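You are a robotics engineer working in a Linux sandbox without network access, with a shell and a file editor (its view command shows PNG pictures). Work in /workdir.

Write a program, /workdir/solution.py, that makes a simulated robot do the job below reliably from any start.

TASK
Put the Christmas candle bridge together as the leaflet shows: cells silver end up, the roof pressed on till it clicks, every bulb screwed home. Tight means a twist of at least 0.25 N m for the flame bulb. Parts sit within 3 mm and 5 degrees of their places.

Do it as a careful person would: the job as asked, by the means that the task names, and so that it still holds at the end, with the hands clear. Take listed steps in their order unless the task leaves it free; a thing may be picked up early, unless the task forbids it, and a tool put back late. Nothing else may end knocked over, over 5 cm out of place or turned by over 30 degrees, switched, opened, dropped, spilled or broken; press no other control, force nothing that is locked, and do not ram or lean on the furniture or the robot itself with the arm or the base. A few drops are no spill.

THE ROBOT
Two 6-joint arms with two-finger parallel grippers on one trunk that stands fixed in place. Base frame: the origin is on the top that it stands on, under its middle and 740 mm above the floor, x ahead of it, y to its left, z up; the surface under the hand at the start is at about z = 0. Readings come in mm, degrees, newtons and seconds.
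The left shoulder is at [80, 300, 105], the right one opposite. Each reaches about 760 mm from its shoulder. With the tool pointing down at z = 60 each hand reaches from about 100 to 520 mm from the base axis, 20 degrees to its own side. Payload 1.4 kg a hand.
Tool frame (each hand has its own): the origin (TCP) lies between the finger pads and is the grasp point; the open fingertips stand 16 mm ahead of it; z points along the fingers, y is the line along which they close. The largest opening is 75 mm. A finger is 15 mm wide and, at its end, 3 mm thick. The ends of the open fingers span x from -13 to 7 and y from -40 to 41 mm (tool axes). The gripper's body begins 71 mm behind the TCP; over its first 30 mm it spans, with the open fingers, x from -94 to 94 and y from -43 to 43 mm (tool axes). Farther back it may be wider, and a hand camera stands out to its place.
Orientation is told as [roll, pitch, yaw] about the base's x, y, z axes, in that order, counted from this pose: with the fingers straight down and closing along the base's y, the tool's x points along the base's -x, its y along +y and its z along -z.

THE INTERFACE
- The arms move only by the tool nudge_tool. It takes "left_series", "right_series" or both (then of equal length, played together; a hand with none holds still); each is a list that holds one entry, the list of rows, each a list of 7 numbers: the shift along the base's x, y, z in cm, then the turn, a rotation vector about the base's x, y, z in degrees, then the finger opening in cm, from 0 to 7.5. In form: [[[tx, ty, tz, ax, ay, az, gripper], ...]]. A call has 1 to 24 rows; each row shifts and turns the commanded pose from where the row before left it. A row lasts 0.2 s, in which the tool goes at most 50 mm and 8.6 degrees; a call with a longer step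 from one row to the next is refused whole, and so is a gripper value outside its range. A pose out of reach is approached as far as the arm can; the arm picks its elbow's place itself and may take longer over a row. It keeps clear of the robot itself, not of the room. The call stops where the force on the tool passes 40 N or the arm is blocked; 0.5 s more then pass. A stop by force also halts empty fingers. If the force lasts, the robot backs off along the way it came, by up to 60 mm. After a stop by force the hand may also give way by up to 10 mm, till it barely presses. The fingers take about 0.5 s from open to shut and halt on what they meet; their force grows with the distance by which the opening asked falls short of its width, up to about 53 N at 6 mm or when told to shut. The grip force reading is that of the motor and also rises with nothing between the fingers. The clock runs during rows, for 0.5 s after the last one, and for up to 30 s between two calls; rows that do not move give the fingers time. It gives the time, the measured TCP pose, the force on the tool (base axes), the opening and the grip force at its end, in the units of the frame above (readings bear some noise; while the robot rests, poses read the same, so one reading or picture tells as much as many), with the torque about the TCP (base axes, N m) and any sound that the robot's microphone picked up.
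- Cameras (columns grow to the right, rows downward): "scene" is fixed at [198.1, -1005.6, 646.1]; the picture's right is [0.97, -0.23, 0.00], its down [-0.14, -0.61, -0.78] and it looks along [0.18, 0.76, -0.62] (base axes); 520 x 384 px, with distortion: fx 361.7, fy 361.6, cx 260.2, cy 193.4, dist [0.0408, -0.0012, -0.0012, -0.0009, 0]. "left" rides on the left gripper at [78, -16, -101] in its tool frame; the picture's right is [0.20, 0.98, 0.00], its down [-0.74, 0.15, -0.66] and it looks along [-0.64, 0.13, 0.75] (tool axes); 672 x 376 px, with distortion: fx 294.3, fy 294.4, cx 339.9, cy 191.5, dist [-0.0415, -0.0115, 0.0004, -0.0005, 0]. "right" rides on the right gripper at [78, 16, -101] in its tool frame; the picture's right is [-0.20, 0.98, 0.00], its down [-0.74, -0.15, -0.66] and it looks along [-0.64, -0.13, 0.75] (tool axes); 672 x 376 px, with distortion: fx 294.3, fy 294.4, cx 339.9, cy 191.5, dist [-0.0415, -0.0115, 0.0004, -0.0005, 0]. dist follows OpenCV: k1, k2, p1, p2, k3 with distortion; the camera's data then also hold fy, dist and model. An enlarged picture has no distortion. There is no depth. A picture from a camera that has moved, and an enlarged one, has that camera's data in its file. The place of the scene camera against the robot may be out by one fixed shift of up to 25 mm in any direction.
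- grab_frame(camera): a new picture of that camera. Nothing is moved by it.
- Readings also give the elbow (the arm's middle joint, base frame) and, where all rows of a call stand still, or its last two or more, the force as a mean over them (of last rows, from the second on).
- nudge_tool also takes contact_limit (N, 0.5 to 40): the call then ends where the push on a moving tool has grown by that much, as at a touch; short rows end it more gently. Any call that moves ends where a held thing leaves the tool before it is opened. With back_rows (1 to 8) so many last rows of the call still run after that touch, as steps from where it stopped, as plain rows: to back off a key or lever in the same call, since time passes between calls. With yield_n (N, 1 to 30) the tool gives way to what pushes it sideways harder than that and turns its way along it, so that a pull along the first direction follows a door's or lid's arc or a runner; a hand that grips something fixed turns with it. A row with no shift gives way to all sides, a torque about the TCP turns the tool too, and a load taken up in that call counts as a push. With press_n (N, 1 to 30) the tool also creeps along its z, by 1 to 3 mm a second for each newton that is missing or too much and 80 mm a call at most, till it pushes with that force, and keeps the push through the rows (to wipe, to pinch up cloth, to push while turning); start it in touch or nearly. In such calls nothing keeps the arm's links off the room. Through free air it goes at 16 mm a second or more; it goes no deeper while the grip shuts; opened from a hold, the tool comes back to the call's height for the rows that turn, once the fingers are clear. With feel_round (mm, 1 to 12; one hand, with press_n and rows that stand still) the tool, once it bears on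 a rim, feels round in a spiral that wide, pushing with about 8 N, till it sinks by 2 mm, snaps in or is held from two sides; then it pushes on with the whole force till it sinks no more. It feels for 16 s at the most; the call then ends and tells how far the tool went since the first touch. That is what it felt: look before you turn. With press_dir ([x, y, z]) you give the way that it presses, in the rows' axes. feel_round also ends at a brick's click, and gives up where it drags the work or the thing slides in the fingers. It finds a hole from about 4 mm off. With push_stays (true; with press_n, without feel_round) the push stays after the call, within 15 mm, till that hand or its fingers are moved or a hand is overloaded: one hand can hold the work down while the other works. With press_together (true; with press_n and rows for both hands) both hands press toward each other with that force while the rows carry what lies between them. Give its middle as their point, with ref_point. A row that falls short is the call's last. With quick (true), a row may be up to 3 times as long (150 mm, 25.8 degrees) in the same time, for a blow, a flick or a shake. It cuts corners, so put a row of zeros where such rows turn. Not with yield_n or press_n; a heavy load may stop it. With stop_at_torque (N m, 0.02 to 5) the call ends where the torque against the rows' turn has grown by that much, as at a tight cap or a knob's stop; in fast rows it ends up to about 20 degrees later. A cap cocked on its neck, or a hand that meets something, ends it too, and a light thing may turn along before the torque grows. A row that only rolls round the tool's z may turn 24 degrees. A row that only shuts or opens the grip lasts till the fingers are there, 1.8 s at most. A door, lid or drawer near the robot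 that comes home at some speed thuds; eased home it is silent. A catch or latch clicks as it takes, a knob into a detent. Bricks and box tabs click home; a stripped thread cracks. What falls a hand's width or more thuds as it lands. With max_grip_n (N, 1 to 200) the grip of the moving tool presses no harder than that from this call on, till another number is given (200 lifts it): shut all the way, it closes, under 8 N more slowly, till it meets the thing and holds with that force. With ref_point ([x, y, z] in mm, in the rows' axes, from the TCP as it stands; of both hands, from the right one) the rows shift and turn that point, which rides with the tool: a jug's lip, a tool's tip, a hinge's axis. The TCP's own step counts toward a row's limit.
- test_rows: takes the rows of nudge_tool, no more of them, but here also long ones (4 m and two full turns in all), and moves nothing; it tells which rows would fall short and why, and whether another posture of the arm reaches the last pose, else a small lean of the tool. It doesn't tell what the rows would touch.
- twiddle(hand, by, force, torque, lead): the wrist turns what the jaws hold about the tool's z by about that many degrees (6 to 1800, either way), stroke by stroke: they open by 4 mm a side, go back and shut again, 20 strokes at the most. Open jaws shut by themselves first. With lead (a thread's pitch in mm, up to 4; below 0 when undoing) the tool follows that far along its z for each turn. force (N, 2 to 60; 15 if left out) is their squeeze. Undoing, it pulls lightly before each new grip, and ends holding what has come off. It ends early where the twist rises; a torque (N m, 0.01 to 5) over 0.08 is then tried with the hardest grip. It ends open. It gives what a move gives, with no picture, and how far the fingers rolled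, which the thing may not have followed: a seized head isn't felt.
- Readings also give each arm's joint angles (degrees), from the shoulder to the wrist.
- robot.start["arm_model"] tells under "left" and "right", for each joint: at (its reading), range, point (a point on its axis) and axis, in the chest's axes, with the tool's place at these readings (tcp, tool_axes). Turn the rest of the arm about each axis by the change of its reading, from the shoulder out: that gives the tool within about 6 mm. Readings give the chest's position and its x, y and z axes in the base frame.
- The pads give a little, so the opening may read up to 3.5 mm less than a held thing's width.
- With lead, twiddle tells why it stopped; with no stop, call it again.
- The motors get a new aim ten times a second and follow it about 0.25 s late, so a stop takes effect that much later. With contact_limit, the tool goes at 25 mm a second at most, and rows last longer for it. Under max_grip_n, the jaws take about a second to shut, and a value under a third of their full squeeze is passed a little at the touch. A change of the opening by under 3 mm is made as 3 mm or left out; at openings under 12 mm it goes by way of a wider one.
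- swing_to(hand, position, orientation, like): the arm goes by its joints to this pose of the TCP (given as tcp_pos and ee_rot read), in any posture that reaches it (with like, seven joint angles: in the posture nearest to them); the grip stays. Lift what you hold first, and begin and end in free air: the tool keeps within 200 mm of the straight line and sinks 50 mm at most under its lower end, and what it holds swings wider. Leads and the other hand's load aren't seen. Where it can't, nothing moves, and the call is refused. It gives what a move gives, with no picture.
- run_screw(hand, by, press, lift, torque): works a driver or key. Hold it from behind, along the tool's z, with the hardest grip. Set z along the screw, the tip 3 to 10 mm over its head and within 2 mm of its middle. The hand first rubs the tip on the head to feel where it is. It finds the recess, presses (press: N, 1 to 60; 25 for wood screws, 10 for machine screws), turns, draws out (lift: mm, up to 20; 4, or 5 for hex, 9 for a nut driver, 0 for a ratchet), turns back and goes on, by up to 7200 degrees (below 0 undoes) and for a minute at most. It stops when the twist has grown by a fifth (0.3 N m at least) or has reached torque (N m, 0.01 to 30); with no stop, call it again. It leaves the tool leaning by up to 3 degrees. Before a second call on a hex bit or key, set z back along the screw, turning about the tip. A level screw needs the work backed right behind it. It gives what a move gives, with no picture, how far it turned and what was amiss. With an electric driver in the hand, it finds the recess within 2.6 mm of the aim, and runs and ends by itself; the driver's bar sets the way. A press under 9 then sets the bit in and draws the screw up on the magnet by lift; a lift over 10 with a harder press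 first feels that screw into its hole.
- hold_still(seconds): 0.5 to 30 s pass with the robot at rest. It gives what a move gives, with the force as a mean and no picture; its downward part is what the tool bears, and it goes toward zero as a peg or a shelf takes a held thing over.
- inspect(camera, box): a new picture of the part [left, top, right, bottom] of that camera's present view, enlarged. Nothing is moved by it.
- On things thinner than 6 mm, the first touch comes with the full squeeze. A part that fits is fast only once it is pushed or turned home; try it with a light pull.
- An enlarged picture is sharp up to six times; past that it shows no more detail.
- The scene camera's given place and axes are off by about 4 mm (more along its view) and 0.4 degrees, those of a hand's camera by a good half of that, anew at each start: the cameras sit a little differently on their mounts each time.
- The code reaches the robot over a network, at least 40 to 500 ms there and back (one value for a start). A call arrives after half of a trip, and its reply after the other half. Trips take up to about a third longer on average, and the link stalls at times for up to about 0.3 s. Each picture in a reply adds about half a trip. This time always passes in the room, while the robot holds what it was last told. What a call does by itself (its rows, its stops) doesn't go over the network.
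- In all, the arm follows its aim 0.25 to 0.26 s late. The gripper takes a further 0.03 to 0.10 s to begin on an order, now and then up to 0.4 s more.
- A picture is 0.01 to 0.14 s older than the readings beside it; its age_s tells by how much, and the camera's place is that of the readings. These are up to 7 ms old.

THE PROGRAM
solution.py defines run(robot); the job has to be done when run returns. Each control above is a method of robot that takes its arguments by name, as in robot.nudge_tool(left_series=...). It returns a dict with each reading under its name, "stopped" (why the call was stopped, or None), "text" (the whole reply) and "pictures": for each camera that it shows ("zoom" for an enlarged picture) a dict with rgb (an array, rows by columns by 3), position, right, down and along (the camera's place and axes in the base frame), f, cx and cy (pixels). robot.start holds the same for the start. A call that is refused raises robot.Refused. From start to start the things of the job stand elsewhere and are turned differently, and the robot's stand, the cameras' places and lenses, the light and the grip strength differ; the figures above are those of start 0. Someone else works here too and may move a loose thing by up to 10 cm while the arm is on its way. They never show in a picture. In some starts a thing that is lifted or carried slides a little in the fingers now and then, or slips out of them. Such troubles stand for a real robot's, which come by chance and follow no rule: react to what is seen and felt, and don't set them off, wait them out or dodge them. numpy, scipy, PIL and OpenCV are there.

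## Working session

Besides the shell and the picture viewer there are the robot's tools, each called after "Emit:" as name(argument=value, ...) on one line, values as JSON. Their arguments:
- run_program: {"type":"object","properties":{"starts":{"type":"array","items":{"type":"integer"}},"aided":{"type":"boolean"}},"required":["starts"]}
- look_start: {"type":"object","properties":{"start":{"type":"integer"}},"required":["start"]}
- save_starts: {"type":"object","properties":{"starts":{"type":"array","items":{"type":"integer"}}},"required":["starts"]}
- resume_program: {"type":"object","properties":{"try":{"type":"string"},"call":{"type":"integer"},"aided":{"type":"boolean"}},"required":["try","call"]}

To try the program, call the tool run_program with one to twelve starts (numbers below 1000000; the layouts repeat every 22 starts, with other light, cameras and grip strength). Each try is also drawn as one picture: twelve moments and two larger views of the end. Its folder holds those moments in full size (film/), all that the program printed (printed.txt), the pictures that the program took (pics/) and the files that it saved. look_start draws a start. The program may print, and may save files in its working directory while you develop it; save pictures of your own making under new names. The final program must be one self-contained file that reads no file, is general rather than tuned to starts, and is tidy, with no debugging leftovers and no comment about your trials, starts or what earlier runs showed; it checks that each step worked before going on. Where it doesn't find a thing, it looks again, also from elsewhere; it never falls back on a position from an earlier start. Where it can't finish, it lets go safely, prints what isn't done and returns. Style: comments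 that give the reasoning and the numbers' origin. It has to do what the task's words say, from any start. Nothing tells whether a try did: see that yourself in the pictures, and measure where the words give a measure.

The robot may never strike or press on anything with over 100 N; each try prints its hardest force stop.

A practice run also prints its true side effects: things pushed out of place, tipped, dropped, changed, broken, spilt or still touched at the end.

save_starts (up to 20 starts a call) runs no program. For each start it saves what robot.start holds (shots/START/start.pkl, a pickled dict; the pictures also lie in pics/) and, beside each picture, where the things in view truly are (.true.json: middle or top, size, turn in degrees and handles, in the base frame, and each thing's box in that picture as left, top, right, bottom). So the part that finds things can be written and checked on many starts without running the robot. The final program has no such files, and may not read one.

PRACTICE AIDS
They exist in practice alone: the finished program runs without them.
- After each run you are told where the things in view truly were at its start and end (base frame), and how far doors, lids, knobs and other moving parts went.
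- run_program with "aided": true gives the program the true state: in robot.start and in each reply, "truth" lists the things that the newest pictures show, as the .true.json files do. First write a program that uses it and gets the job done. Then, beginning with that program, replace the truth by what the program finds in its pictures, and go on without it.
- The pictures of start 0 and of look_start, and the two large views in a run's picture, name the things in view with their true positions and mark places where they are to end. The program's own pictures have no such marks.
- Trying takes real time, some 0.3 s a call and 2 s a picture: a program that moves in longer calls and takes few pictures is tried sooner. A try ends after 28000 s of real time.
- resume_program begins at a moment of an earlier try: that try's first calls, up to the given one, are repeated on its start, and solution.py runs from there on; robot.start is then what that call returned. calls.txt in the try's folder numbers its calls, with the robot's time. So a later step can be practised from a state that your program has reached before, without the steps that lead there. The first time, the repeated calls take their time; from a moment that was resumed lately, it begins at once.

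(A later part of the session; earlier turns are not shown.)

```bash
cd /workdir && wc -l src/*
```

```text
   180 src/a_base.py
   377 src/b_track.py
   119 src/c_things.py
   143 src/d_belief.py
   152 src/e_room.py
   208 src/f_move.py
   272 src/g_scene.py
   243 src/h_crew.py
   224 src/i_plan.py
   173 src/j_hand.py
   244 src/k_fit.py
   133 src/l_job.py
    11 src/z_run.txt
  2479 total
```

```bash
cd /workdir && cat src/i_plan.py
```

```text
# ---------------------------------------------------------------- choosing how to take a part, and where to bring it

class Hold:
    """The ways to take a kind of part across one width, as poses of the tool in the part's axes.

    Each row brings a point of the pads to the part's axis, `height` above its foot; each column is that row on the part
    turned so that it looks the same. `liked` is the lean against the axis at which the hand's camera sees both the
    part's foot and where it goes; a hold without one only serves to move the part on the table."""

    def __init__(self, width, height, rows, force, liked=None, turns=36, cost=0.0):
        self.width, self.point, self.force, self.liked, self.cost = width, height * EZ, force, liked, cost
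        self.grips = np.array([pose(self.point, R) @ pose(-np.array(pad, float)) for R, pad in rows])
        self.turns = pose(R=rot(np.outer(np.arange(turns) * 2 * math.pi / turns, EZ)))

    def tools(self, T, grips=None):
        """The tool's poses for the part at T, or at each of a stack of poses."""
        return T[..., None, None, :, :] @ self.turns @ (self.grips if grips is None else grips)[:, None]

    def awkwardness(self, grips):
        if self.liked is None:
            return np.full(len(grips), np.inf)
        over = np.arctan2(-grips[:, 2, 0], -grips[:, 2, 2]) / DEG - self.liked
        return np.minimum((over / 25) ** 2, 5) + np.clip((over - 20) / 3, 0, 10)  # leaning more, it loses sight of the bridge


def from_above(pad, side=0.0):
    return [(tool_axes(side * DEG, lean * DEG), pad) for lean in np.arange(-30, 51, 5.0)]


def round_about(radius):
    """Rows at all leans, each as deep as lets the fingertip's corners stay 3.2 mm above the table that the part lies on."""
    rows = []
    for lean in np.arange(-140, 141, 5.0):
        lying_lean = abs(abs(lean) - 90) * DEG * (abs(lean) >= 40)
        beyond = (radius - 3.2 - 6 * math.sin(lying_lean)) / math.cos(lying_lean)
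        rows.append((tool_axes(0.0, lean * DEG), (0.5, 0, 16 - max(beyond, 3))))
    return rows


END_TO_END = [(rot(EX * side * math.pi / 2) @ rot(EZ * askew * DEG), (x, 0, 12)) for side in (-1, 1)
              for x, askew in ((-3.5, 0), (0, 0), (4, 0), (0, -8), (0, 8))]
# A bulb that lies against something leaves a gap beside its tip; the hand may come off centre, to fit a finger in there.
BY_THE_TIP = [(R, (x, y, z)) for R, (x, _, z) in round_about(10.3) if abs(R[2, 2]) < 0.6 for y in (-3.5, 0, 3.5)]
HOLDS = {CELL: [Hold(14, 43, round_about(7), 25, 15), Hold(50, 25, END_TO_END, 10, turns=72, cost=3)],
         ROOF: [Hold(42.4, 16, from_above((0, 0, 8), 90), 30, 0, turns=2), Hold(68.4, 19, from_above((0, 0, 8)), 30, 15, turns=2, cost=3)],
         DISH: [Hold(41.8, 9, from_above((1, 0, 12.5)), 20, 20)],
         SLEEVE: [Hold(21.6, 45, round_about(10.8), 15, 35), Hold(21.6, 58, from_above((0.5, 0, 13)), 20, 30, cost=2),
                  Hold(61.5, 31, END_TO_END, 10, turns=72, cost=3)],
         BULB: [Hold(20.6, 24, round_about(10.3), 20, 50), Hold(54, 27, END_TO_END, 8, turns=72, cost=3),
                Hold(15, 43, BY_THE_TIP, 10, cost=3)]}
SCREWING = Hold(20.6, 24, [(tool_axes(0.0, lean * DEG), (0.5, 0, 9)) for lean in np.arange(0, 46, 5.0)], 34)
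RISE = 35.0  # the hand comes straight down from this high, and leaves so


class Goal:
    """A part's place in the bridge's axes; `depth` is how far it slides onto or into its seat."""

    def __init__(self, name, kind, at, depth):
        self.name, self.kind, self.place, self.depth = name, kind, pose(at), depth
        self.rise = max(depth + 10, RISE)


# In the leaflet's order; the low posts come before the high ones, so that the hand never reaches past a taller candle.
GOALS = ([Goal(f"cell {k + 1}", CELL, hole - 33.8 * EZ, 33.8) for k, hole in enumerate(CELL_HOLES)]
         + [Goal("the roof", ROOF, COTTAGE + (LIP - 5.8) * EZ, 5.8)]
         + [Goal(f"{kind.name} {k + 1}", kind, STEPS[k] + z * EZ, depth)
            for kind, z, depth in ((DISH, 0, POST), (SLEEVE, 3, POST - 3), (BULB, POST - 9, 9)) for k in (0, 4, 1, 3, 2)])


class Planner(Crew):
    """Weighs holds and ways by one cost: 0 is easy, about 10 is barely possible."""
    DETOUR = 3.0  # what it costs to put a part down and take it again

    def __init__(self, robot):
        super().__init__(robot)
        self.mishaps = []  # the tool's poses at which taking a part has failed

    def effort(self, hand, tools, rise, opening, room=None):
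        """The cost of bringing the tool straight down to each of these poses, from joints near their ends and from tight spots."""
        cost = np.full(tools.shape[:-2], np.inf)
        slant = np.abs(tools[..., 2, 1])
        which = np.nonzero((slant < 0.36) & (tools[..., 2, 2] < 0.3))
        Q = hand.solve(shifted(tools[which], np.linspace(0, rise, 3)[:, None, None] * EZ))
        leeway = hand.leeway(Q).min(0) / DEG
        ok = leeway > 2.5
        which, Q = tuple(i[ok] for i in which), Q[:, ok]
        cost[which] = (np.maximum(14 - leeway[ok], 0) / 6) ** 2 + (slant[which] / 0.12) ** 2
        if ok.any():
            checked = Q if room else Q[:1]
            clear = (room or Room(hand, [])).clearances(checked.reshape(-1, 6), hand_balls(hand.sign, opening))
            clear = clear.reshape(len(checked), ok.sum(), -1).min(0)
            tight = np.maximum(np.r_[np.full(clear.shape[1] - 1, 9.0), 3.0] - clear, 0)
            cost[which] += np.where(clear.min(1) > 0.8, ((tight / 4.5) ** 2).sum(1), np.inf)
        return cost

    def fitting(self, hand, hold, goal, grips=None):
        """The cost of fitting the part with each hold, and the tool's poses at the end of it."""
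        grips = hold.grips if grips is None else grips
        tools = hold.tools(self.bridge.T @ goal.place, grips)
        return self.effort(hand, tools, goal.rise, hold.width + 8, self.room(hand)) + hold.awkwardness(grips)[:, None], tools

    def poses_of(self, thing, hold, skew=0.0):
        """The poses that a loose part may be taken to have, with its x axis down if it lies.

        With a skew, they are turned on the table: closing fingers turn a light part until it lies along them."""
        T, kind = thing.T, thing.kind
        if kind is not ROOF and T[2, 2] < 0.995:
            T = T @ pose(R=rot(EZ * math.atan2(-T[2, 1], -T[2, 0])))
        T = shifted(T, -min(lowest(kind, T), 0) * EZ)
        poses = [T]
        if kind is SLEEVE and T[2, 2] < 0.5:
            poses.append(turned(T, T[:3, 0] * math.pi, apply(T, kind.centre)))
        if skew:
            poses = [turned(T, EZ * skew * side, apply(T, hold.point)) for T in poses for side in (-1, 1)
                     if hold.liked is not None and (kind is ROOF or T[2, 2] < 0.5)]
        return np.array(poses).reshape(-1, 4, 4)

    def blockers(self, thing):
        """The loose parts that lie on this one or lean over it."""
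        balls = thing.kind.balls_at(thing.T)
        X = balls[:, :3] + np.array([10, 20, 35])[:, None, None] * EZ
        middle = apply(thing.T, thing.kind.centre)
        return [t for kind in PARTS for t in self.loose(kind) if t is not thing and apply(t.T, kind.centre)[2] > middle[2] + 3
                and Obstacles([(t.T @ T, half, r) for T, half, r in kind.prisms]).distances(X, balls[:, 3]).min() < -2.5]

    def free_poses(self, kind, rests, count=90):
        """Ways for a part to lie on bare table in one of these rests, 45 mm from everything else."""
        X = self.grid[np.min([np.linalg.norm(self.grid - hand.foot, axis=1) for hand in self.hands], 0) < 480]
        X = X[(np.abs(apply(inv(self.site), X)[:, :2] - TABLE.mean(0)) < np.ptp(TABLE, axis=0) / 2 - 70).all(1)]
        free = self.room(self.hands[0]).distances(X[:, None], np.zeros(1), 90).min(1)
        X, free = X[free > 45], free[free > 45]
        # Where both arms reach, a part can change hands; such spots are few, so they are drawn more often.
        odds = (free / 90) ** 2 * (1 + 12 * (np.max([np.linalg.norm(X - hand.foot, axis=1) for hand in self.hands], 0) < 520))
        poses = []
        for x, y, _ in self.rng.choice(X, count, p=odds / odds.sum()):
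            rest = rests[self.rng.integers(len(rests))]
            poses.append(on_table(x, y, self.rng.uniform(0, 2 * math.pi)) @ shifted(rest, -apply(rest, kind.centre) * (1, 1, 0)))
        return np.array(poses)

    def way_stations(self, goal, keep=10):
        """Free poses on the table from which the goal can be served at once, and what that costs."""
        poses = self.free_poses(goal.kind, [rest for rest, _ in goal.kind.rests])
        fittings = [(hand, hold, self.fitting(hand, hold, goal)[0].min(1) + hold.cost) for hand in self.hands for hold in HOLDS[goal.kind]]

        def onward(poses, checked):
            costs = [np.full(len(poses), np.inf)]
            for hand, hold, fitting in fittings:
                rows = fitting < fitting.min() + 4
                if rows.any():
                    tools = hold.tools(poses, hold.grips[rows])[:, :, ::1 + 2 * (goal.kind is DISH)]
                    effort = self.effort(hand, tools, RISE, hold.width + 12, self.room(hand) if checked else None)
                    costs.append((effort.min(2) + fitting[rows]).min(1))
            return np.min(costs, 0)

        rough = onward(poses, False)
        poses = poses[rough < min(rough.min() + 3, 30)][:3 * keep]
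        return poses, onward(poses, True)

    def laying(self, hand, hold, stations, grips):
        """The cost of going on by way of each station with each hold, and the tool's poses there."""
        poses, onward = stations
        tools = hold.tools(poses, grips)
        effort = self.effort(hand, shifted(tools, 2.5 * EZ), RISE, hold.width + 10, self.room(hand))  # it may drop the last bit
        return effort + onward[:, None, None] + self.DETOUR, tools

    def takings(self, things, afterwards, skew=0.0):
        """The best way to take one of the things: (cost, hand, thing, hold, the part's pose and the tool's in the thing's axes).

        afterwards(hand, hold, rows) gives the cost of going on with each of these rows of the hold."""
        best = (np.inf,)
        for hand in self.hands:
            for hold in HOLDS[things[0].kind]:
                found = []
                for thing in things:
                    poses = self.poses_of(thing, hold, skew)
                    tools = hold.tools(poses)
                    opening = min(hold.width + 12 + 25 * skew, 75)
                    found.append((thing, poses, tools, self.effort(hand, tools, RISE, opening, self.room(hand, [thing]))))
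                rows = np.any([np.isfinite(effort).any((0, 2)) for *_, effort in found], 0)
                later = np.full(len(rows), np.inf)
                if rows.any():
                    later[rows] = afterwards(hand, hold, rows)
                for thing, poses, tools, effort in found:
                    cost = effort + later[:, None] + hold.cost + (skew / (12 * DEG)) ** 2 + 0.3 * (hand in self.parked)
                    cost += thing.failures
                    for T in self.mishaps:  # so that what failed is tried another way, some 25 degrees or 15 mm off
                        cost += 3 * np.exp(-(((tools - T)[..., :3, :] / (0.6, 0.6, 0.6, 15)) ** 2).sum((-1, -2)))
                    if cost.size and cost.min() < best[0]:
                        k = np.unravel_index(cost.argmin(), cost.shape)
                        best = (cost[k], hand, thing, hold, inv(thing.T) @ poses[k[0]], inv(thing.T) @ tools[k])
        return best

    def choose(self, things, goal, at_once=True):
        """The best way to take one of the things for this goal, at once or by way of the table; and the stations weighed."""
        best, stations = (np.inf,), None
        if at_once:
            best = self.takings(things, lambda hand, hold, rows: self.fitting(hand, hold, goal, hold.grips[rows])[0].min(1))
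        for skew in np.radians([0, 12, 22, 32]):
            if best[0] < self.DETOUR + 2 + (skew / (12 * DEG)) ** 2:
                break
            stations = stations or self.way_stations(goal)
            other = self.takings(things, lambda hand, hold, rows: self.laying(hand, hold, stations, hold.grips[rows])[0]
                                 .min((0, 2), initial=np.inf), skew)
            best = min(best, other, key=lambda plan: plan[0])
        return best, stations

    def strokes(self, bulb, rise):
        """How to turn a bulb that stands in its socket: the hand, the row of SCREWING, its first column and the stroke's angle.

        Over the higher posts the fingers cannot point straight down, so the leaning hand goes round the bulb."""
        best = (np.inf,)
        for hand in self.hands:
            effort = worst = self.effort(hand, SCREWING.tools(self.where(bulb)), rise, SCREWING.width + 10, self.room(hand, [bulb]))
            for count in range(1, 16):
                worst = np.maximum(worst, np.roll(effort, count, 1))
                cost = 0.5 * worst + 40 / count + 0.3 * np.arange(len(effort))[:, None] + (hand in self.parked)
                cost += bulb.failures * self.rng.random(cost.shape)
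                if cost.min() < best[0]:
                    best = (cost.min(), hand, *np.unravel_index(cost.argmin(), cost.shape), count * 10 * DEG)
        if len(best) == 1:
            raise Trouble("neither hand can turn the bulb")
        return best[1:]
```

```bash
cd /workdir && cat src/l_job.py src/z_run.txt
```

```text
# ---------------------------------------------------------------- the job

class Job(Fitter):
    """Works through the goals. Whatever goes wrong, it frees its hands, looks at how things stand, and goes on from there."""

    def __init__(self, robot):
        super().__init__(robot)
        self.done, self.wanted, self.dead_ends = [], None, 0

    def plan(self, goal):
        """What to take next and how: a part for this goal, or else one that lies on or close beside such a part."""
        if not self.loose(goal.kind):
            self.wants = np.ones(len(self.grid))
            self.search(most=25)
        things = [t for t in self.loose(goal.kind) if t is self.parts.get(goal)] or self.loose(goal.kind)
        free = [t for t in things if not self.blockers(t)]
        if free:
            taking, stations = self.choose(free, goal)
            if taking[0] < np.inf:
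                return taking[1:], stations

        def apart(other):
            return min(norm(apply(other.T, other.kind.centre) - apply(t.T, t.kind.centre)) for t in things)

        beside = sorted((t for kind in PARTS for t in self.loose(kind) if things and 0 < apart(t) < 80), key=apart)
        for other in [b for t in things for b in self.blockers(t)] + beside:
            if not self.blockers(other):
                taking, stations = self.choose([other], [g for g in GOALS if g.kind is other.kind][-1], at_once=False)
                if taking[0] < np.inf:
                    return taking[1:], stations
        self.dead_ends += 1
        raise Trouble(f"no {goal.kind.name} can be reached")

    def fetch(self, goal):
        """Take a part so that it can be fitted, by way of the table if need be. Returns the hand that holds it."""
        for _ in range(8):
            (hand, thing, hold, part, tool), stations = self.plan(goal)
            self.wanted = thing
            self.take(hand, thing, hold, part, tool)
            self.parts.pop(goal, None)
            grips = inv(thing.grip)[None]
            at_once = self.fitting(hand, hold, goal, grips)[0].min() if thing.kind is goal.kind else np.inf
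            if self.engaged(hand, goal) or stations is None and at_once < 10:
                return hand
            cost, tools = self.laying(hand, hold, stations or self.way_stations(goal), grips)
            if at_once < cost.min(initial=40):
                return hand
            if cost.min(initial=np.inf) < np.inf:
                self.lay(hand, tools[np.unravel_index(cost.argmin(), cost.shape)])
            else:
                self.put_aside(hand)
        raise Trouble(f"no good hold on a {goal.kind.name}")

    def attempt(self, goal):
        if not self.seated(goal):
            hand = self.fetch(goal)
            hand.heard = ""
            if not self.engaged(hand, goal):
                self.thread(hand, goal)
            if goal.kind is not BULB:
                self.push_home(hand, goal)
            self.let_go(hand, goal)
            if not self.seated(goal):
                raise Trouble("it does not sit in its place")
        if goal.kind is BULB:
            self.wanted = self.parts[goal]
            self.screw(goal)

    def free(self, hand, goal):
        """Bring a hand up out of the work, and put down what it holds. A part that has left it may have fallen into its seat."""
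        thing, opening = hand.load, hand.reading("finger_gap")
        if thing is None:
            if hand.opening == 0 and opening > 3:
                hand.set_opening(min(opening + 11, 75))
            self.lift(hand, RISE * (hand.tool()[2, 3] < 200))
            return
        x, y, z = self.offset(hand, goal)[:3, 3]
        at_seat = thing.kind is goal.kind and math.hypot(x, y) < 15
        if opening > 3:
            self.lift(hand, max(goal.rise - z, 10) if at_seat else RISE)
            self.put_aside(hand)
        elif at_seat:
            self.let_go(hand, goal)
        else:
            hand.load = None
            self.forget(thing)

    def recover(self, goal):
        """After a trouble. A part that has thwarted three tries is perhaps not what or where it seems, and is sought anew."""
        thing, self.wanted = self.wanted, None
        if thing:
            thing.failures += 1
        for hand in [h for h in self.hands if h not in self.parked]:
            spot = hand.tool()[:3, 3]
            self.free(hand, goal)
            if thing and thing.failures >= 3 and thing.place is None and thing not in self.parts.values():
                self.forget(thing)
            self.search(spot, least=1, most=6)

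    def achieve(self, goal):
        troubled, self.dead_ends = False, 0
        for _ in range(12):
            if self.dead_ends > 2:
                break
            try:
                if troubled:
                    self.recover(goal)
                self.attempt(goal)
                return True
            except (Trouble, self.robot.Refused) as why:
                print(f"{goal.name}: {why}")
                troubled = True
        return False

    def work(self):
        self.survey()
        for goal in GOALS:
            if not self.achieve(goal):
                break
            self.done.append(goal)

    def leave(self):
        """Put down whatever is held, and take the hands away."""
        for hand in self.hands:
            for _ in range(3):
                with contextlib.suppress(Trouble, self.robot.Refused):
                    if len(self.done) < len(GOALS) and self.grid is not None and hand not in self.parked:
                        self.free(hand, GOALS[len(self.done)])
                    if hand.parking is not None:
                        self.park(hand)
                    break


def run(robot):
    job = Job(robot)
    try:
        job.work()
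    except (Trouble, robot.Refused) as why:
        print(why)
    job.leave()
    left = [goal.name for goal in GOALS if goal not in job.done]
    print("Not done: " + ", ".join(left) if left else "The candle bridge is put together.")
```

```bash
cd /workdir && cat src/j_hand.py src/e_room.py
```

```text
# ---------------------------------------------------------------- taking a part and putting it down

def in_axes(cov, R):
    """The covariance of a pose, told in axes in which its present axes are R."""
    B = np.kron(np.eye(2), R)
    return B @ cov @ B.T


def sliding(thing, shift, turn):
    """The covariance of a held part's pose after it has slid and turned between the pads by about so much."""
    arm = -thing.grip[:3, :3] @ thing.hold.point
    turns = np.array([EX * 0.3, EY, EZ * 0.3]) * turn * DEG
    if thing.kind is not ROOF:
        turns = turns - np.outer(turns @ thing.grip[:3, 2], thing.grip[:3, 2])
    steps = np.vstack([np.c_[np.diag([shift, 0.4 * shift, shift]), np.zeros((3, 3))], np.c_[cross(turns, arm), turns]])
    return steps.T @ steps + spread(0.01, 0.01)


class Handler(Planner):
    """Takes parts, watches them in the hand, and lets them go."""
    SHORT = 7.0  # a long move dips by some millimetres before it ends, so it stops this far above anything that it could catch on

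    def straight(self, hand, *goals):
        """Move the tool along straight lines through these poses."""
        Q = np.vstack([hand.line(a, b) for a, b in zip((hand.tool(), *goals), goals)])
        if hand.leeway(Q).min() < min(hand.leeway(hand.q), 0):
            raise Trouble("the way is out of reach")
        self.parked.discard(hand)
        stop = hand.follow(Q, 30)
        if stop:
            raise Trouble(f"the {hand.hand} hand was stopped: {stop}")

    def lift(self, hand, height=RISE):
        """Go straight up by this much, or as far as the joints allow."""
        Q = hand.line(hand.tool(), shifted(hand.tool(), height * EZ), 3)
        Q = Q[np.cumprod(hand.leeway(Q) > min(hand.leeway(hand.q), 0.7 * DEG)) > 0]
        if len(Q):
            hand.follow(Q, 30)

    def close_up(self, hand, thing):
        return self.enlarged(hand, apply(self.where(thing), thing.kind.centre), thing.kind.radius + 6)

    def peer(self, hand, thing):
        """Look closely at a loose thing. True if it is there."""
        pic = self.close_up(hand, thing)
        found = self.track(hand, pic, thing)
        if not found and thing.kind is BULB:  # from afar its two ends are easily taken for each other
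            self.admit(hand, pic, [(BULB, turned(thing.T, EZ * math.pi, apply(thing.T, 26 * EZ)))], [thing])
        return bool(found)

    def holds(self, hand, hold):
        """Whether the fingers stand as far apart as on a part; the pads give by up to 3.5 mm."""
        return -5 < hand.reading("finger_gap") - hold.width < 3

    def without_bridge(self, pic):
        """The picture with the edges of the bridge and its parts struck out, lest a held part's edges be fitted to them."""
        view = copy.copy(pic)
        view.covered = pic.covered.copy()
        radius = max(2, round(0.6 * pic.scale(pic.T[:3, 3] + 150 * pic.T[:3, 2])))
        for thing in [self.bridge, *self.placed()]:
            for u, v in edge_points(pic, thing.kind.on_bridge, self.where(thing), self.others(pic, thing), radius)[1]:
                cv2.circle(view.covered, (round(u), round(v)), radius, 1, -1)
        return view

    def watch(self, hand, pic):
        """Fit the part in the hand; it is taken to have slid only if the picture bears that out clearly. True if it was found."""
        thing, tool, pic = hand.load, hand.tool(), self.without_bridge(pic)
        best = None
        # The two edges of a rim are easily taken for each other, so the fit is also begun again from tipped poses.
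        for shift, turn, tip, enough in ((0.15, 0.4, 0, 1), (2.5, 6, 0, 1), (6, 16, 0, 0.8), (2.5, 6, 4, 0.9), (2.5, 6, -4, 0.9)):
            if best is None or best[0].share < enough:
                S = in_axes(thing.grip_doubt + sliding(thing, shift, turn), tool[:3, :3])
                if tip:
                    near = apply(best[0].T, thing.kind.centre) + tool[:3, 0] * thing.hold.width / 2
                    fit = self.fit(pic, thing, S, turned(best[0].T, tool[:3, 1] * tip * DEG, near), widest=5)
                else:
                    fit = self.fit(pic, thing, S)
                if best is None or fit.share > best[0].share + 0.08 and fit.hits > best[0].hits + 5:
                    best = fit, S
        fit, S = best
        if fit.hits < 12 or fit.share < 0.55:
            return False
        thing.grip = inv(tool) @ fit.T
        thing.grip_doubt = in_axes(np.linalg.inv(np.linalg.inv(S) + fit.info), tool[:3, :3].T)
        return True

    def check_load(self, hand):
        if hand.reading("finger_gap") < 3:
            raise Trouble(f"the {hand.load.kind.name} has left the fingers")

    def take(self, hand, thing, hold, part, tool):
        """Pick a thing up; `part` and `tool` are the poses, in its axes, that it and the tool have once the fingers are shut."""
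        self.use(hand)
        skew = angle(part[:3, 2] * np.sign(part[2, 2]), EZ) if thing.kind is not ROOF else abs(yaw_of(part))
        hand.opening = min(hold.width + 12 + 25 * skew, 75)
        before = thing.T
        self.mishaps.append(before @ tool)  # until it has worked
        self.go(hand, hand.solve(shifted(before @ tool, RISE * EZ)))
        seen = thing in self.look(hand)
        seen = thing in self.things and (self.peer(hand, thing) or seen)
        if not seen or thing not in self.things or norm(gap(before, thing.T)[:3]) > 8:
            raise Trouble(f"the {thing.kind.name} is not where it was")
        above, near, around = (shifted(thing.T @ tool, z * EZ) for z in (RISE, self.SHORT, 1))
        if not self.room(hand, [thing]).clearance(hand.line(above, around), hand.balls()).min() > -0.3:
            raise Trouble(f"the way down to the {thing.kind.name} is not free")
        try:
            self.straight(hand, above, near)
            self.peer(hand, thing)
            hand.settle(thing.T @ tool, 1.2)
        except Trouble:
            # Beside its own feet the robot may refuse the last millimetres; the pads may reach the part all the same.
            miss = gap(hand.tool(), thing.T @ tool)
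            if not (hand.barred and norm(miss[:2]) < 5 and abs(miss[2]) < 13):
                raise
        hand.set_opening(0, hold.force)
        if not self.holds(hand, hold):
            self.belief.loosen(thing, 0.02 * first_doubt(thing.kind, thing.T))
            raise Trouble(f"the fingers did not close on the {thing.kind.name}")
        grip = inv(hand.tool()) @ thing.T @ part
        # The pads bring the part to their middle and turn it until it lies along them.
        point = apply(grip, hold.point)
        if hold.liked is not None:
            line = grip[:3, :3] @ (inv(part) @ tool)[:3, 1] if thing.kind is ROOF else EY - grip[:3, 2] * grip[1, 2]
            grip = turned(grip, rotvec(turn_between(unit(line), EY)), point)
        self.belief.remove(thing)
        thing.holder, thing.hold, thing.grip, hand.load = hand, hold, shifted(grip, -point[1] * EY), thing
        thing.grip_doubt = sliding(thing, 1.0, 3)
        self.lift(hand)
        self.check_load(hand)
        if not self.watch(hand, self.close_up(hand, thing)):
            raise Trouble(f"the {thing.kind.name} does not sit in the fingers as it should")
        self.mishaps.pop()

    def set_free(self, thing, T, shift, turn):
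        """The thing is loose again, at about T."""
        if thing.holder:
            thing.holder.load = None
        thing.T, thing.holder, thing.place, thing.misses = T, None, None, 0
        self.belief.add(thing, spread(shift, (turn, turn, turn if thing.kind is ROOF else 0.01), T[:3, :3]))

    def lay(self, hand, tool):
        """Put the part down on the table, where the tool has about this pose."""
        thing = hand.load
        self.go(hand, hand.solve(shifted(tool, RISE * EZ)))
        self.check_load(hand)
        self.look(hand)
        margin = self.SHORT if self.watch(hand, self.close_up(hand, thing)) else 20
        balls = thing.kind.balls_at(tool @ thing.grip)
        if self.room(hand).distances(balls[None, :, :3], balls[:, 3]).min() < 5:
            raise Trouble("the spot is no longer free")
        balls = hand_balls(hand.sign, thing.hold.width)
        low = min(lowest(thing.kind, tool @ thing.grip), (apply(tool, balls[:, :3])[:, 2] - balls[:, 3]).min())
        self.straight(hand, shifted(tool, (margin - low) * EZ))
        hand.press(3, int(margin))
        hand.set_opening(min(hand.reading("finger_gap") + 11, 75))
        self.set_free(thing, self.where(thing), 2.5, 4)
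        self.lift(hand)
        self.look(hand)

    def put_aside(self, hand):
        """Put the part down on any free spot: in one of its rests if the hand can do that, else tilted as it is."""
        thing = hand.load
        T = self.where(thing)
        for drop in (0, 0, 5, 10, 20):
            poses = self.free_poses(thing.kind, [rest for rest, _ in thing.kind.rests] + [shifted(T, -lowest(thing.kind, T) * EZ)])
            tilted = np.min([np.abs(poses[:, 2, 2] - rest[2, 2]) for rest, _ in thing.kind.rests], 0) > 1e-6
            far = np.linalg.norm(poses[:, :3, 3] - T[:3, 3], axis=1) / 300
            cost, tools = self.laying(hand, thing.hold, (shifted(poses, drop * EZ), far + 8 * tilted), inv(thing.grip)[None])
            if cost.min() < np.inf:
                return self.lay(hand, tools[np.unravel_index(cost.argmin(), cost.shape)])
        raise Trouble(f"there is no spot for the {thing.kind.name}")


# ---------------------------------------------------------------- keeping clear

def balls_between(a, b, radius, count):
    return np.c_[np.linspace(a, b, count), np.full(count, radius)]


def hand_balls(sign, opening):
    """The gripper as balls (x, y, z, radius) in the tool's axes; small and close at the tips, where room is tight."""
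    balls = []
    for z, count in ((14.5, 3), (8, 3), (1, 4), (-6, 5), (-13, 5), (-22, 5), (-33, 4), (-45, 4), (-58, 4)):
        r = np.interp(-z, -FINGER[:, 0], FINGER[:, 4]) / 2
        far = max(-7 - 0.8 * (16 - z), -30) - 1.42 * max(-13 - z, 0)
        for y in (opening / 2 + r, -opening / 2 - r):
            balls.append(balls_between((7 - r, y, z), (far + r, y, z), r, count))
    for x in (-78, -52, -26, -2):
        balls.append(balls_between((x, -30, -85), (x, 30, -85), 15, 4))
    balls.append(balls_between((-44, 0, -112), (-44, 0, -166), 38, 3))
    balls.append(balls_between((5, 6 * sign, -115), (66, 14 * sign, -112), 10, 4))
    balls.append([(84, 16 * sign, -108, 18)])
    return np.vstack(balls)


def arm_balls(points, axes):
    """Upper arm, forearm and wrist as balls; the forearm leaves the elbow 60 mm to one side."""
    _, shoulder, elbow, wrist, centre, _ = np.moveaxis(points, -2, 0)
    along, across = unit(wrist - elbow), cross(unit(wrist - elbow), axes[..., 2, :])
    bend = elbow + 14.3 * along + 58.3 * across
    spans = ((shoulder, elbow, (0.5, 0.67, 0.83, 1)), (bend, wrist, (0, 0.17, 0.33, 0.5, 0.67, 0.83, 1)), (wrist, centre, (0.5,)),
             (centre, centre + 45 * cross(unit(centre - wrist), axes[..., 3, :]), (1,)))
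    X = np.stack([a + s * (b - a) for a, b, shares in spans for s in shares], -2)
    return X, np.array([44.0, 44, 44, 52, 48] + [40] * 8)


class Obstacles:
    """Prisms with rounded edges, each given as (T, half sizes, radius)."""

    def __init__(self, prisms):
        self.prisms = []
        for T, half, radius in prisms:
            extent = np.abs(T[:3, :3]) @ (half + (radius, radius, 0))
            self.prisms.append((inv(T), half, radius, T[:3, 3] - extent, T[:3, 3] + extent))

    def distances(self, X, radii, far=30.0):
        """For each set of balls in the stack X, how far it is from each prism, counted up to `far`."""
        sets, radii = len(X), np.tile(radii, len(X))
        X = X.reshape(-1, 3)
        found = np.full((sets, len(self.prisms)), far)
        low, high = X.T - radii - far, X.T + radii + far
        all_low, all_high = low.min(1), high.max(1)
        for k, (M, half, radius, lo, hi) in enumerate(self.prisms):
            if (all_low > hi).any() or (all_high < lo).any():
                continue
            near = np.flatnonzero((low[2] < hi[2]) & (low[0] < hi[0]) & (high[0] > lo[0]) & (low[1] < hi[1]) & (high[1] > lo[1]))
            out = np.abs(apply(M, X[near])) - half
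            side, end = np.hypot(np.maximum(out[:, 0], 0), np.maximum(out[:, 1], 0)) - radius, out[:, 2]
            d = np.full(len(X), far)
            d[near] = np.hypot(np.maximum(side, 0), np.maximum(end, 0)) + np.minimum(np.maximum(side, end), 0) - radii[near]
            found[:, k] = d.reshape(sets, -1).min(1)
        return found


class Room(Obstacles):
    """What one arm has to keep clear of. Its hand also stays above the height `floor`."""
    # The robot refuses to bring a hand, as its readings have it, into this space round the arms' feet, or so near to its own
    # shoulder; both mapped with test_rows.
    SHOULDER_GUARD = 53.0
    GUARDED = Obstacles([(pose((60, y, 0)), np.array(half), radius) for y in (-300, 300)
                         for half, radius in (((3, 71, 60), 42.0), ((0, 0, 142), 56.0))])

    def __init__(self, arm, prisms, floor=0.0):
        super().__init__(prisms)
        self.arm, self.floor = arm, floor

    def clearances(self, Q, balls):
        """For each posture, how far the arm and the balls on its tool are from each prism, from the robot, and last from the floor.

        What is far from the fingertips is less exactly known and modelled, so it is counted up to 5 mm larger."""
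        eye, points, axes = self.arm.links(Q)
        X = apply(eye @ self.arm.tcp, balls[:, :3])
        radii = balls[:, 3] + np.clip((-balls[:, 2] - 20) / 15, 0, 5)
        links, thick = arm_balls(points, axes)
        own = np.linalg.norm(X[:, ::4, None] - links[:, None, :4], axis=-1) - radii[::4, None] - thick[:4] - 24
        read = apply(self.arm.forward(Q), balls[:, :3])
        guarded = np.minimum(self.GUARDED.distances(read, radii).min(1),
                             (np.linalg.norm(read - self.arm.frames(Q)[1][:, 1:2], axis=-1) - radii).min(1) - self.SHOULDER_GUARD)
        return np.c_[self.distances(np.concatenate([X, links], 1), np.r_[radii, thick]), own.min((1, 2)), guarded,
                     (links[..., 2] - thick).min(1), (X[..., 2] - radii).min(1) - self.floor]

    def clearance(self, Q, balls):
        return self.clearances(Q, balls).min(1) if len(Q) else np.zeros(0)


LEVERS = np.array([450.0, 450, 350, 260, 210, 130])  # about how far the hand's outermost part goes for a radian


def length(dq):
    return np.linalg.norm(dq * LEVERS, axis=-1)


def find_route(room, start, goal, balls, rng, margin=14.0):
    """Corners of a free way in joint space, or None. Two trees grow toward each other, then corners are cut."""
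    ends = np.array([start, goal])
    tight = room.clearances(ends, balls) - 1  # what is close at either end may be left or neared along a slope

    def free_share(a, b):
        count = int(length(b - a) / 9) + 2
        Q = np.linspace(a, b, count)
        need = np.minimum((tight + 0.12 * length(Q[:, None] - ends)[..., None]).min(1), margin)
        hit = np.flatnonzero((room.clearances(Q, balls) < need).any(1))
        return 1.0 if len(hit) == 0 else max(hit[0] - 2, 0) / count

    def grow(tree, toward, most):
        k = int(np.argmin(length(np.array([q for q, _ in tree]) - toward)))
        a = tree[k][0]
        b = a + (toward - a) * min(1.0, most / max(length(toward - a), 1e-6))
        share = free_share(a, b)
        if share > 0:
            tree.append((a + share * (b - a), k))
        return share

    def branch(tree):
        k, way = len(tree) - 1, []
        while k is not None:
            way.append(tree[k][0])
            k = tree[k][1]
        return way

    if free_share(start, goal) == 1:
        return [start, goal]
    trees, limits = ([(start, None)], [(goal, None)]), room.arm.limits + np.radians([4, -4])
    for turn in range(700):
        mine, other = trees[turn % 2], trees[1 - turn % 2]
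        # Samples lie between the ends, with the arm drawn back and up, and spread wider as the search goes on.
        sample = start + rng.random(6) * (goal - start) - rng.random() * np.radians([0, 30, 10, 0, 0, 0])
        sample = np.clip(sample + rng.normal(size=6) * (0.15 + turn / 400), *limits.T)
        if grow(mine, sample, 250) > 0 and grow(other, mine[-1][0], 9e3) == 1:
            break
    else:
        return None
    way = branch(trees[0])[::-1] + branch(trees[1])[1:]
    for _ in range(25):
        i, j = np.sort(rng.choice(len(way) - 1, 2))
        a, b = (way[k] + rng.random() * (way[k + 1] - way[k]) for k in (i, j))
        if i < j and free_share(a, b) == 1:
            way = way[:i + 1] + [a, b] + way[j + 1:]
    corners, i = [start], 0
    while i < len(way) - 1:
        i = next(j for j in range(len(way) - 1, i, -1) if j == i + 1 or free_share(way[i], way[j]) == 1)
        corners.append(way[i])
    return corners
```

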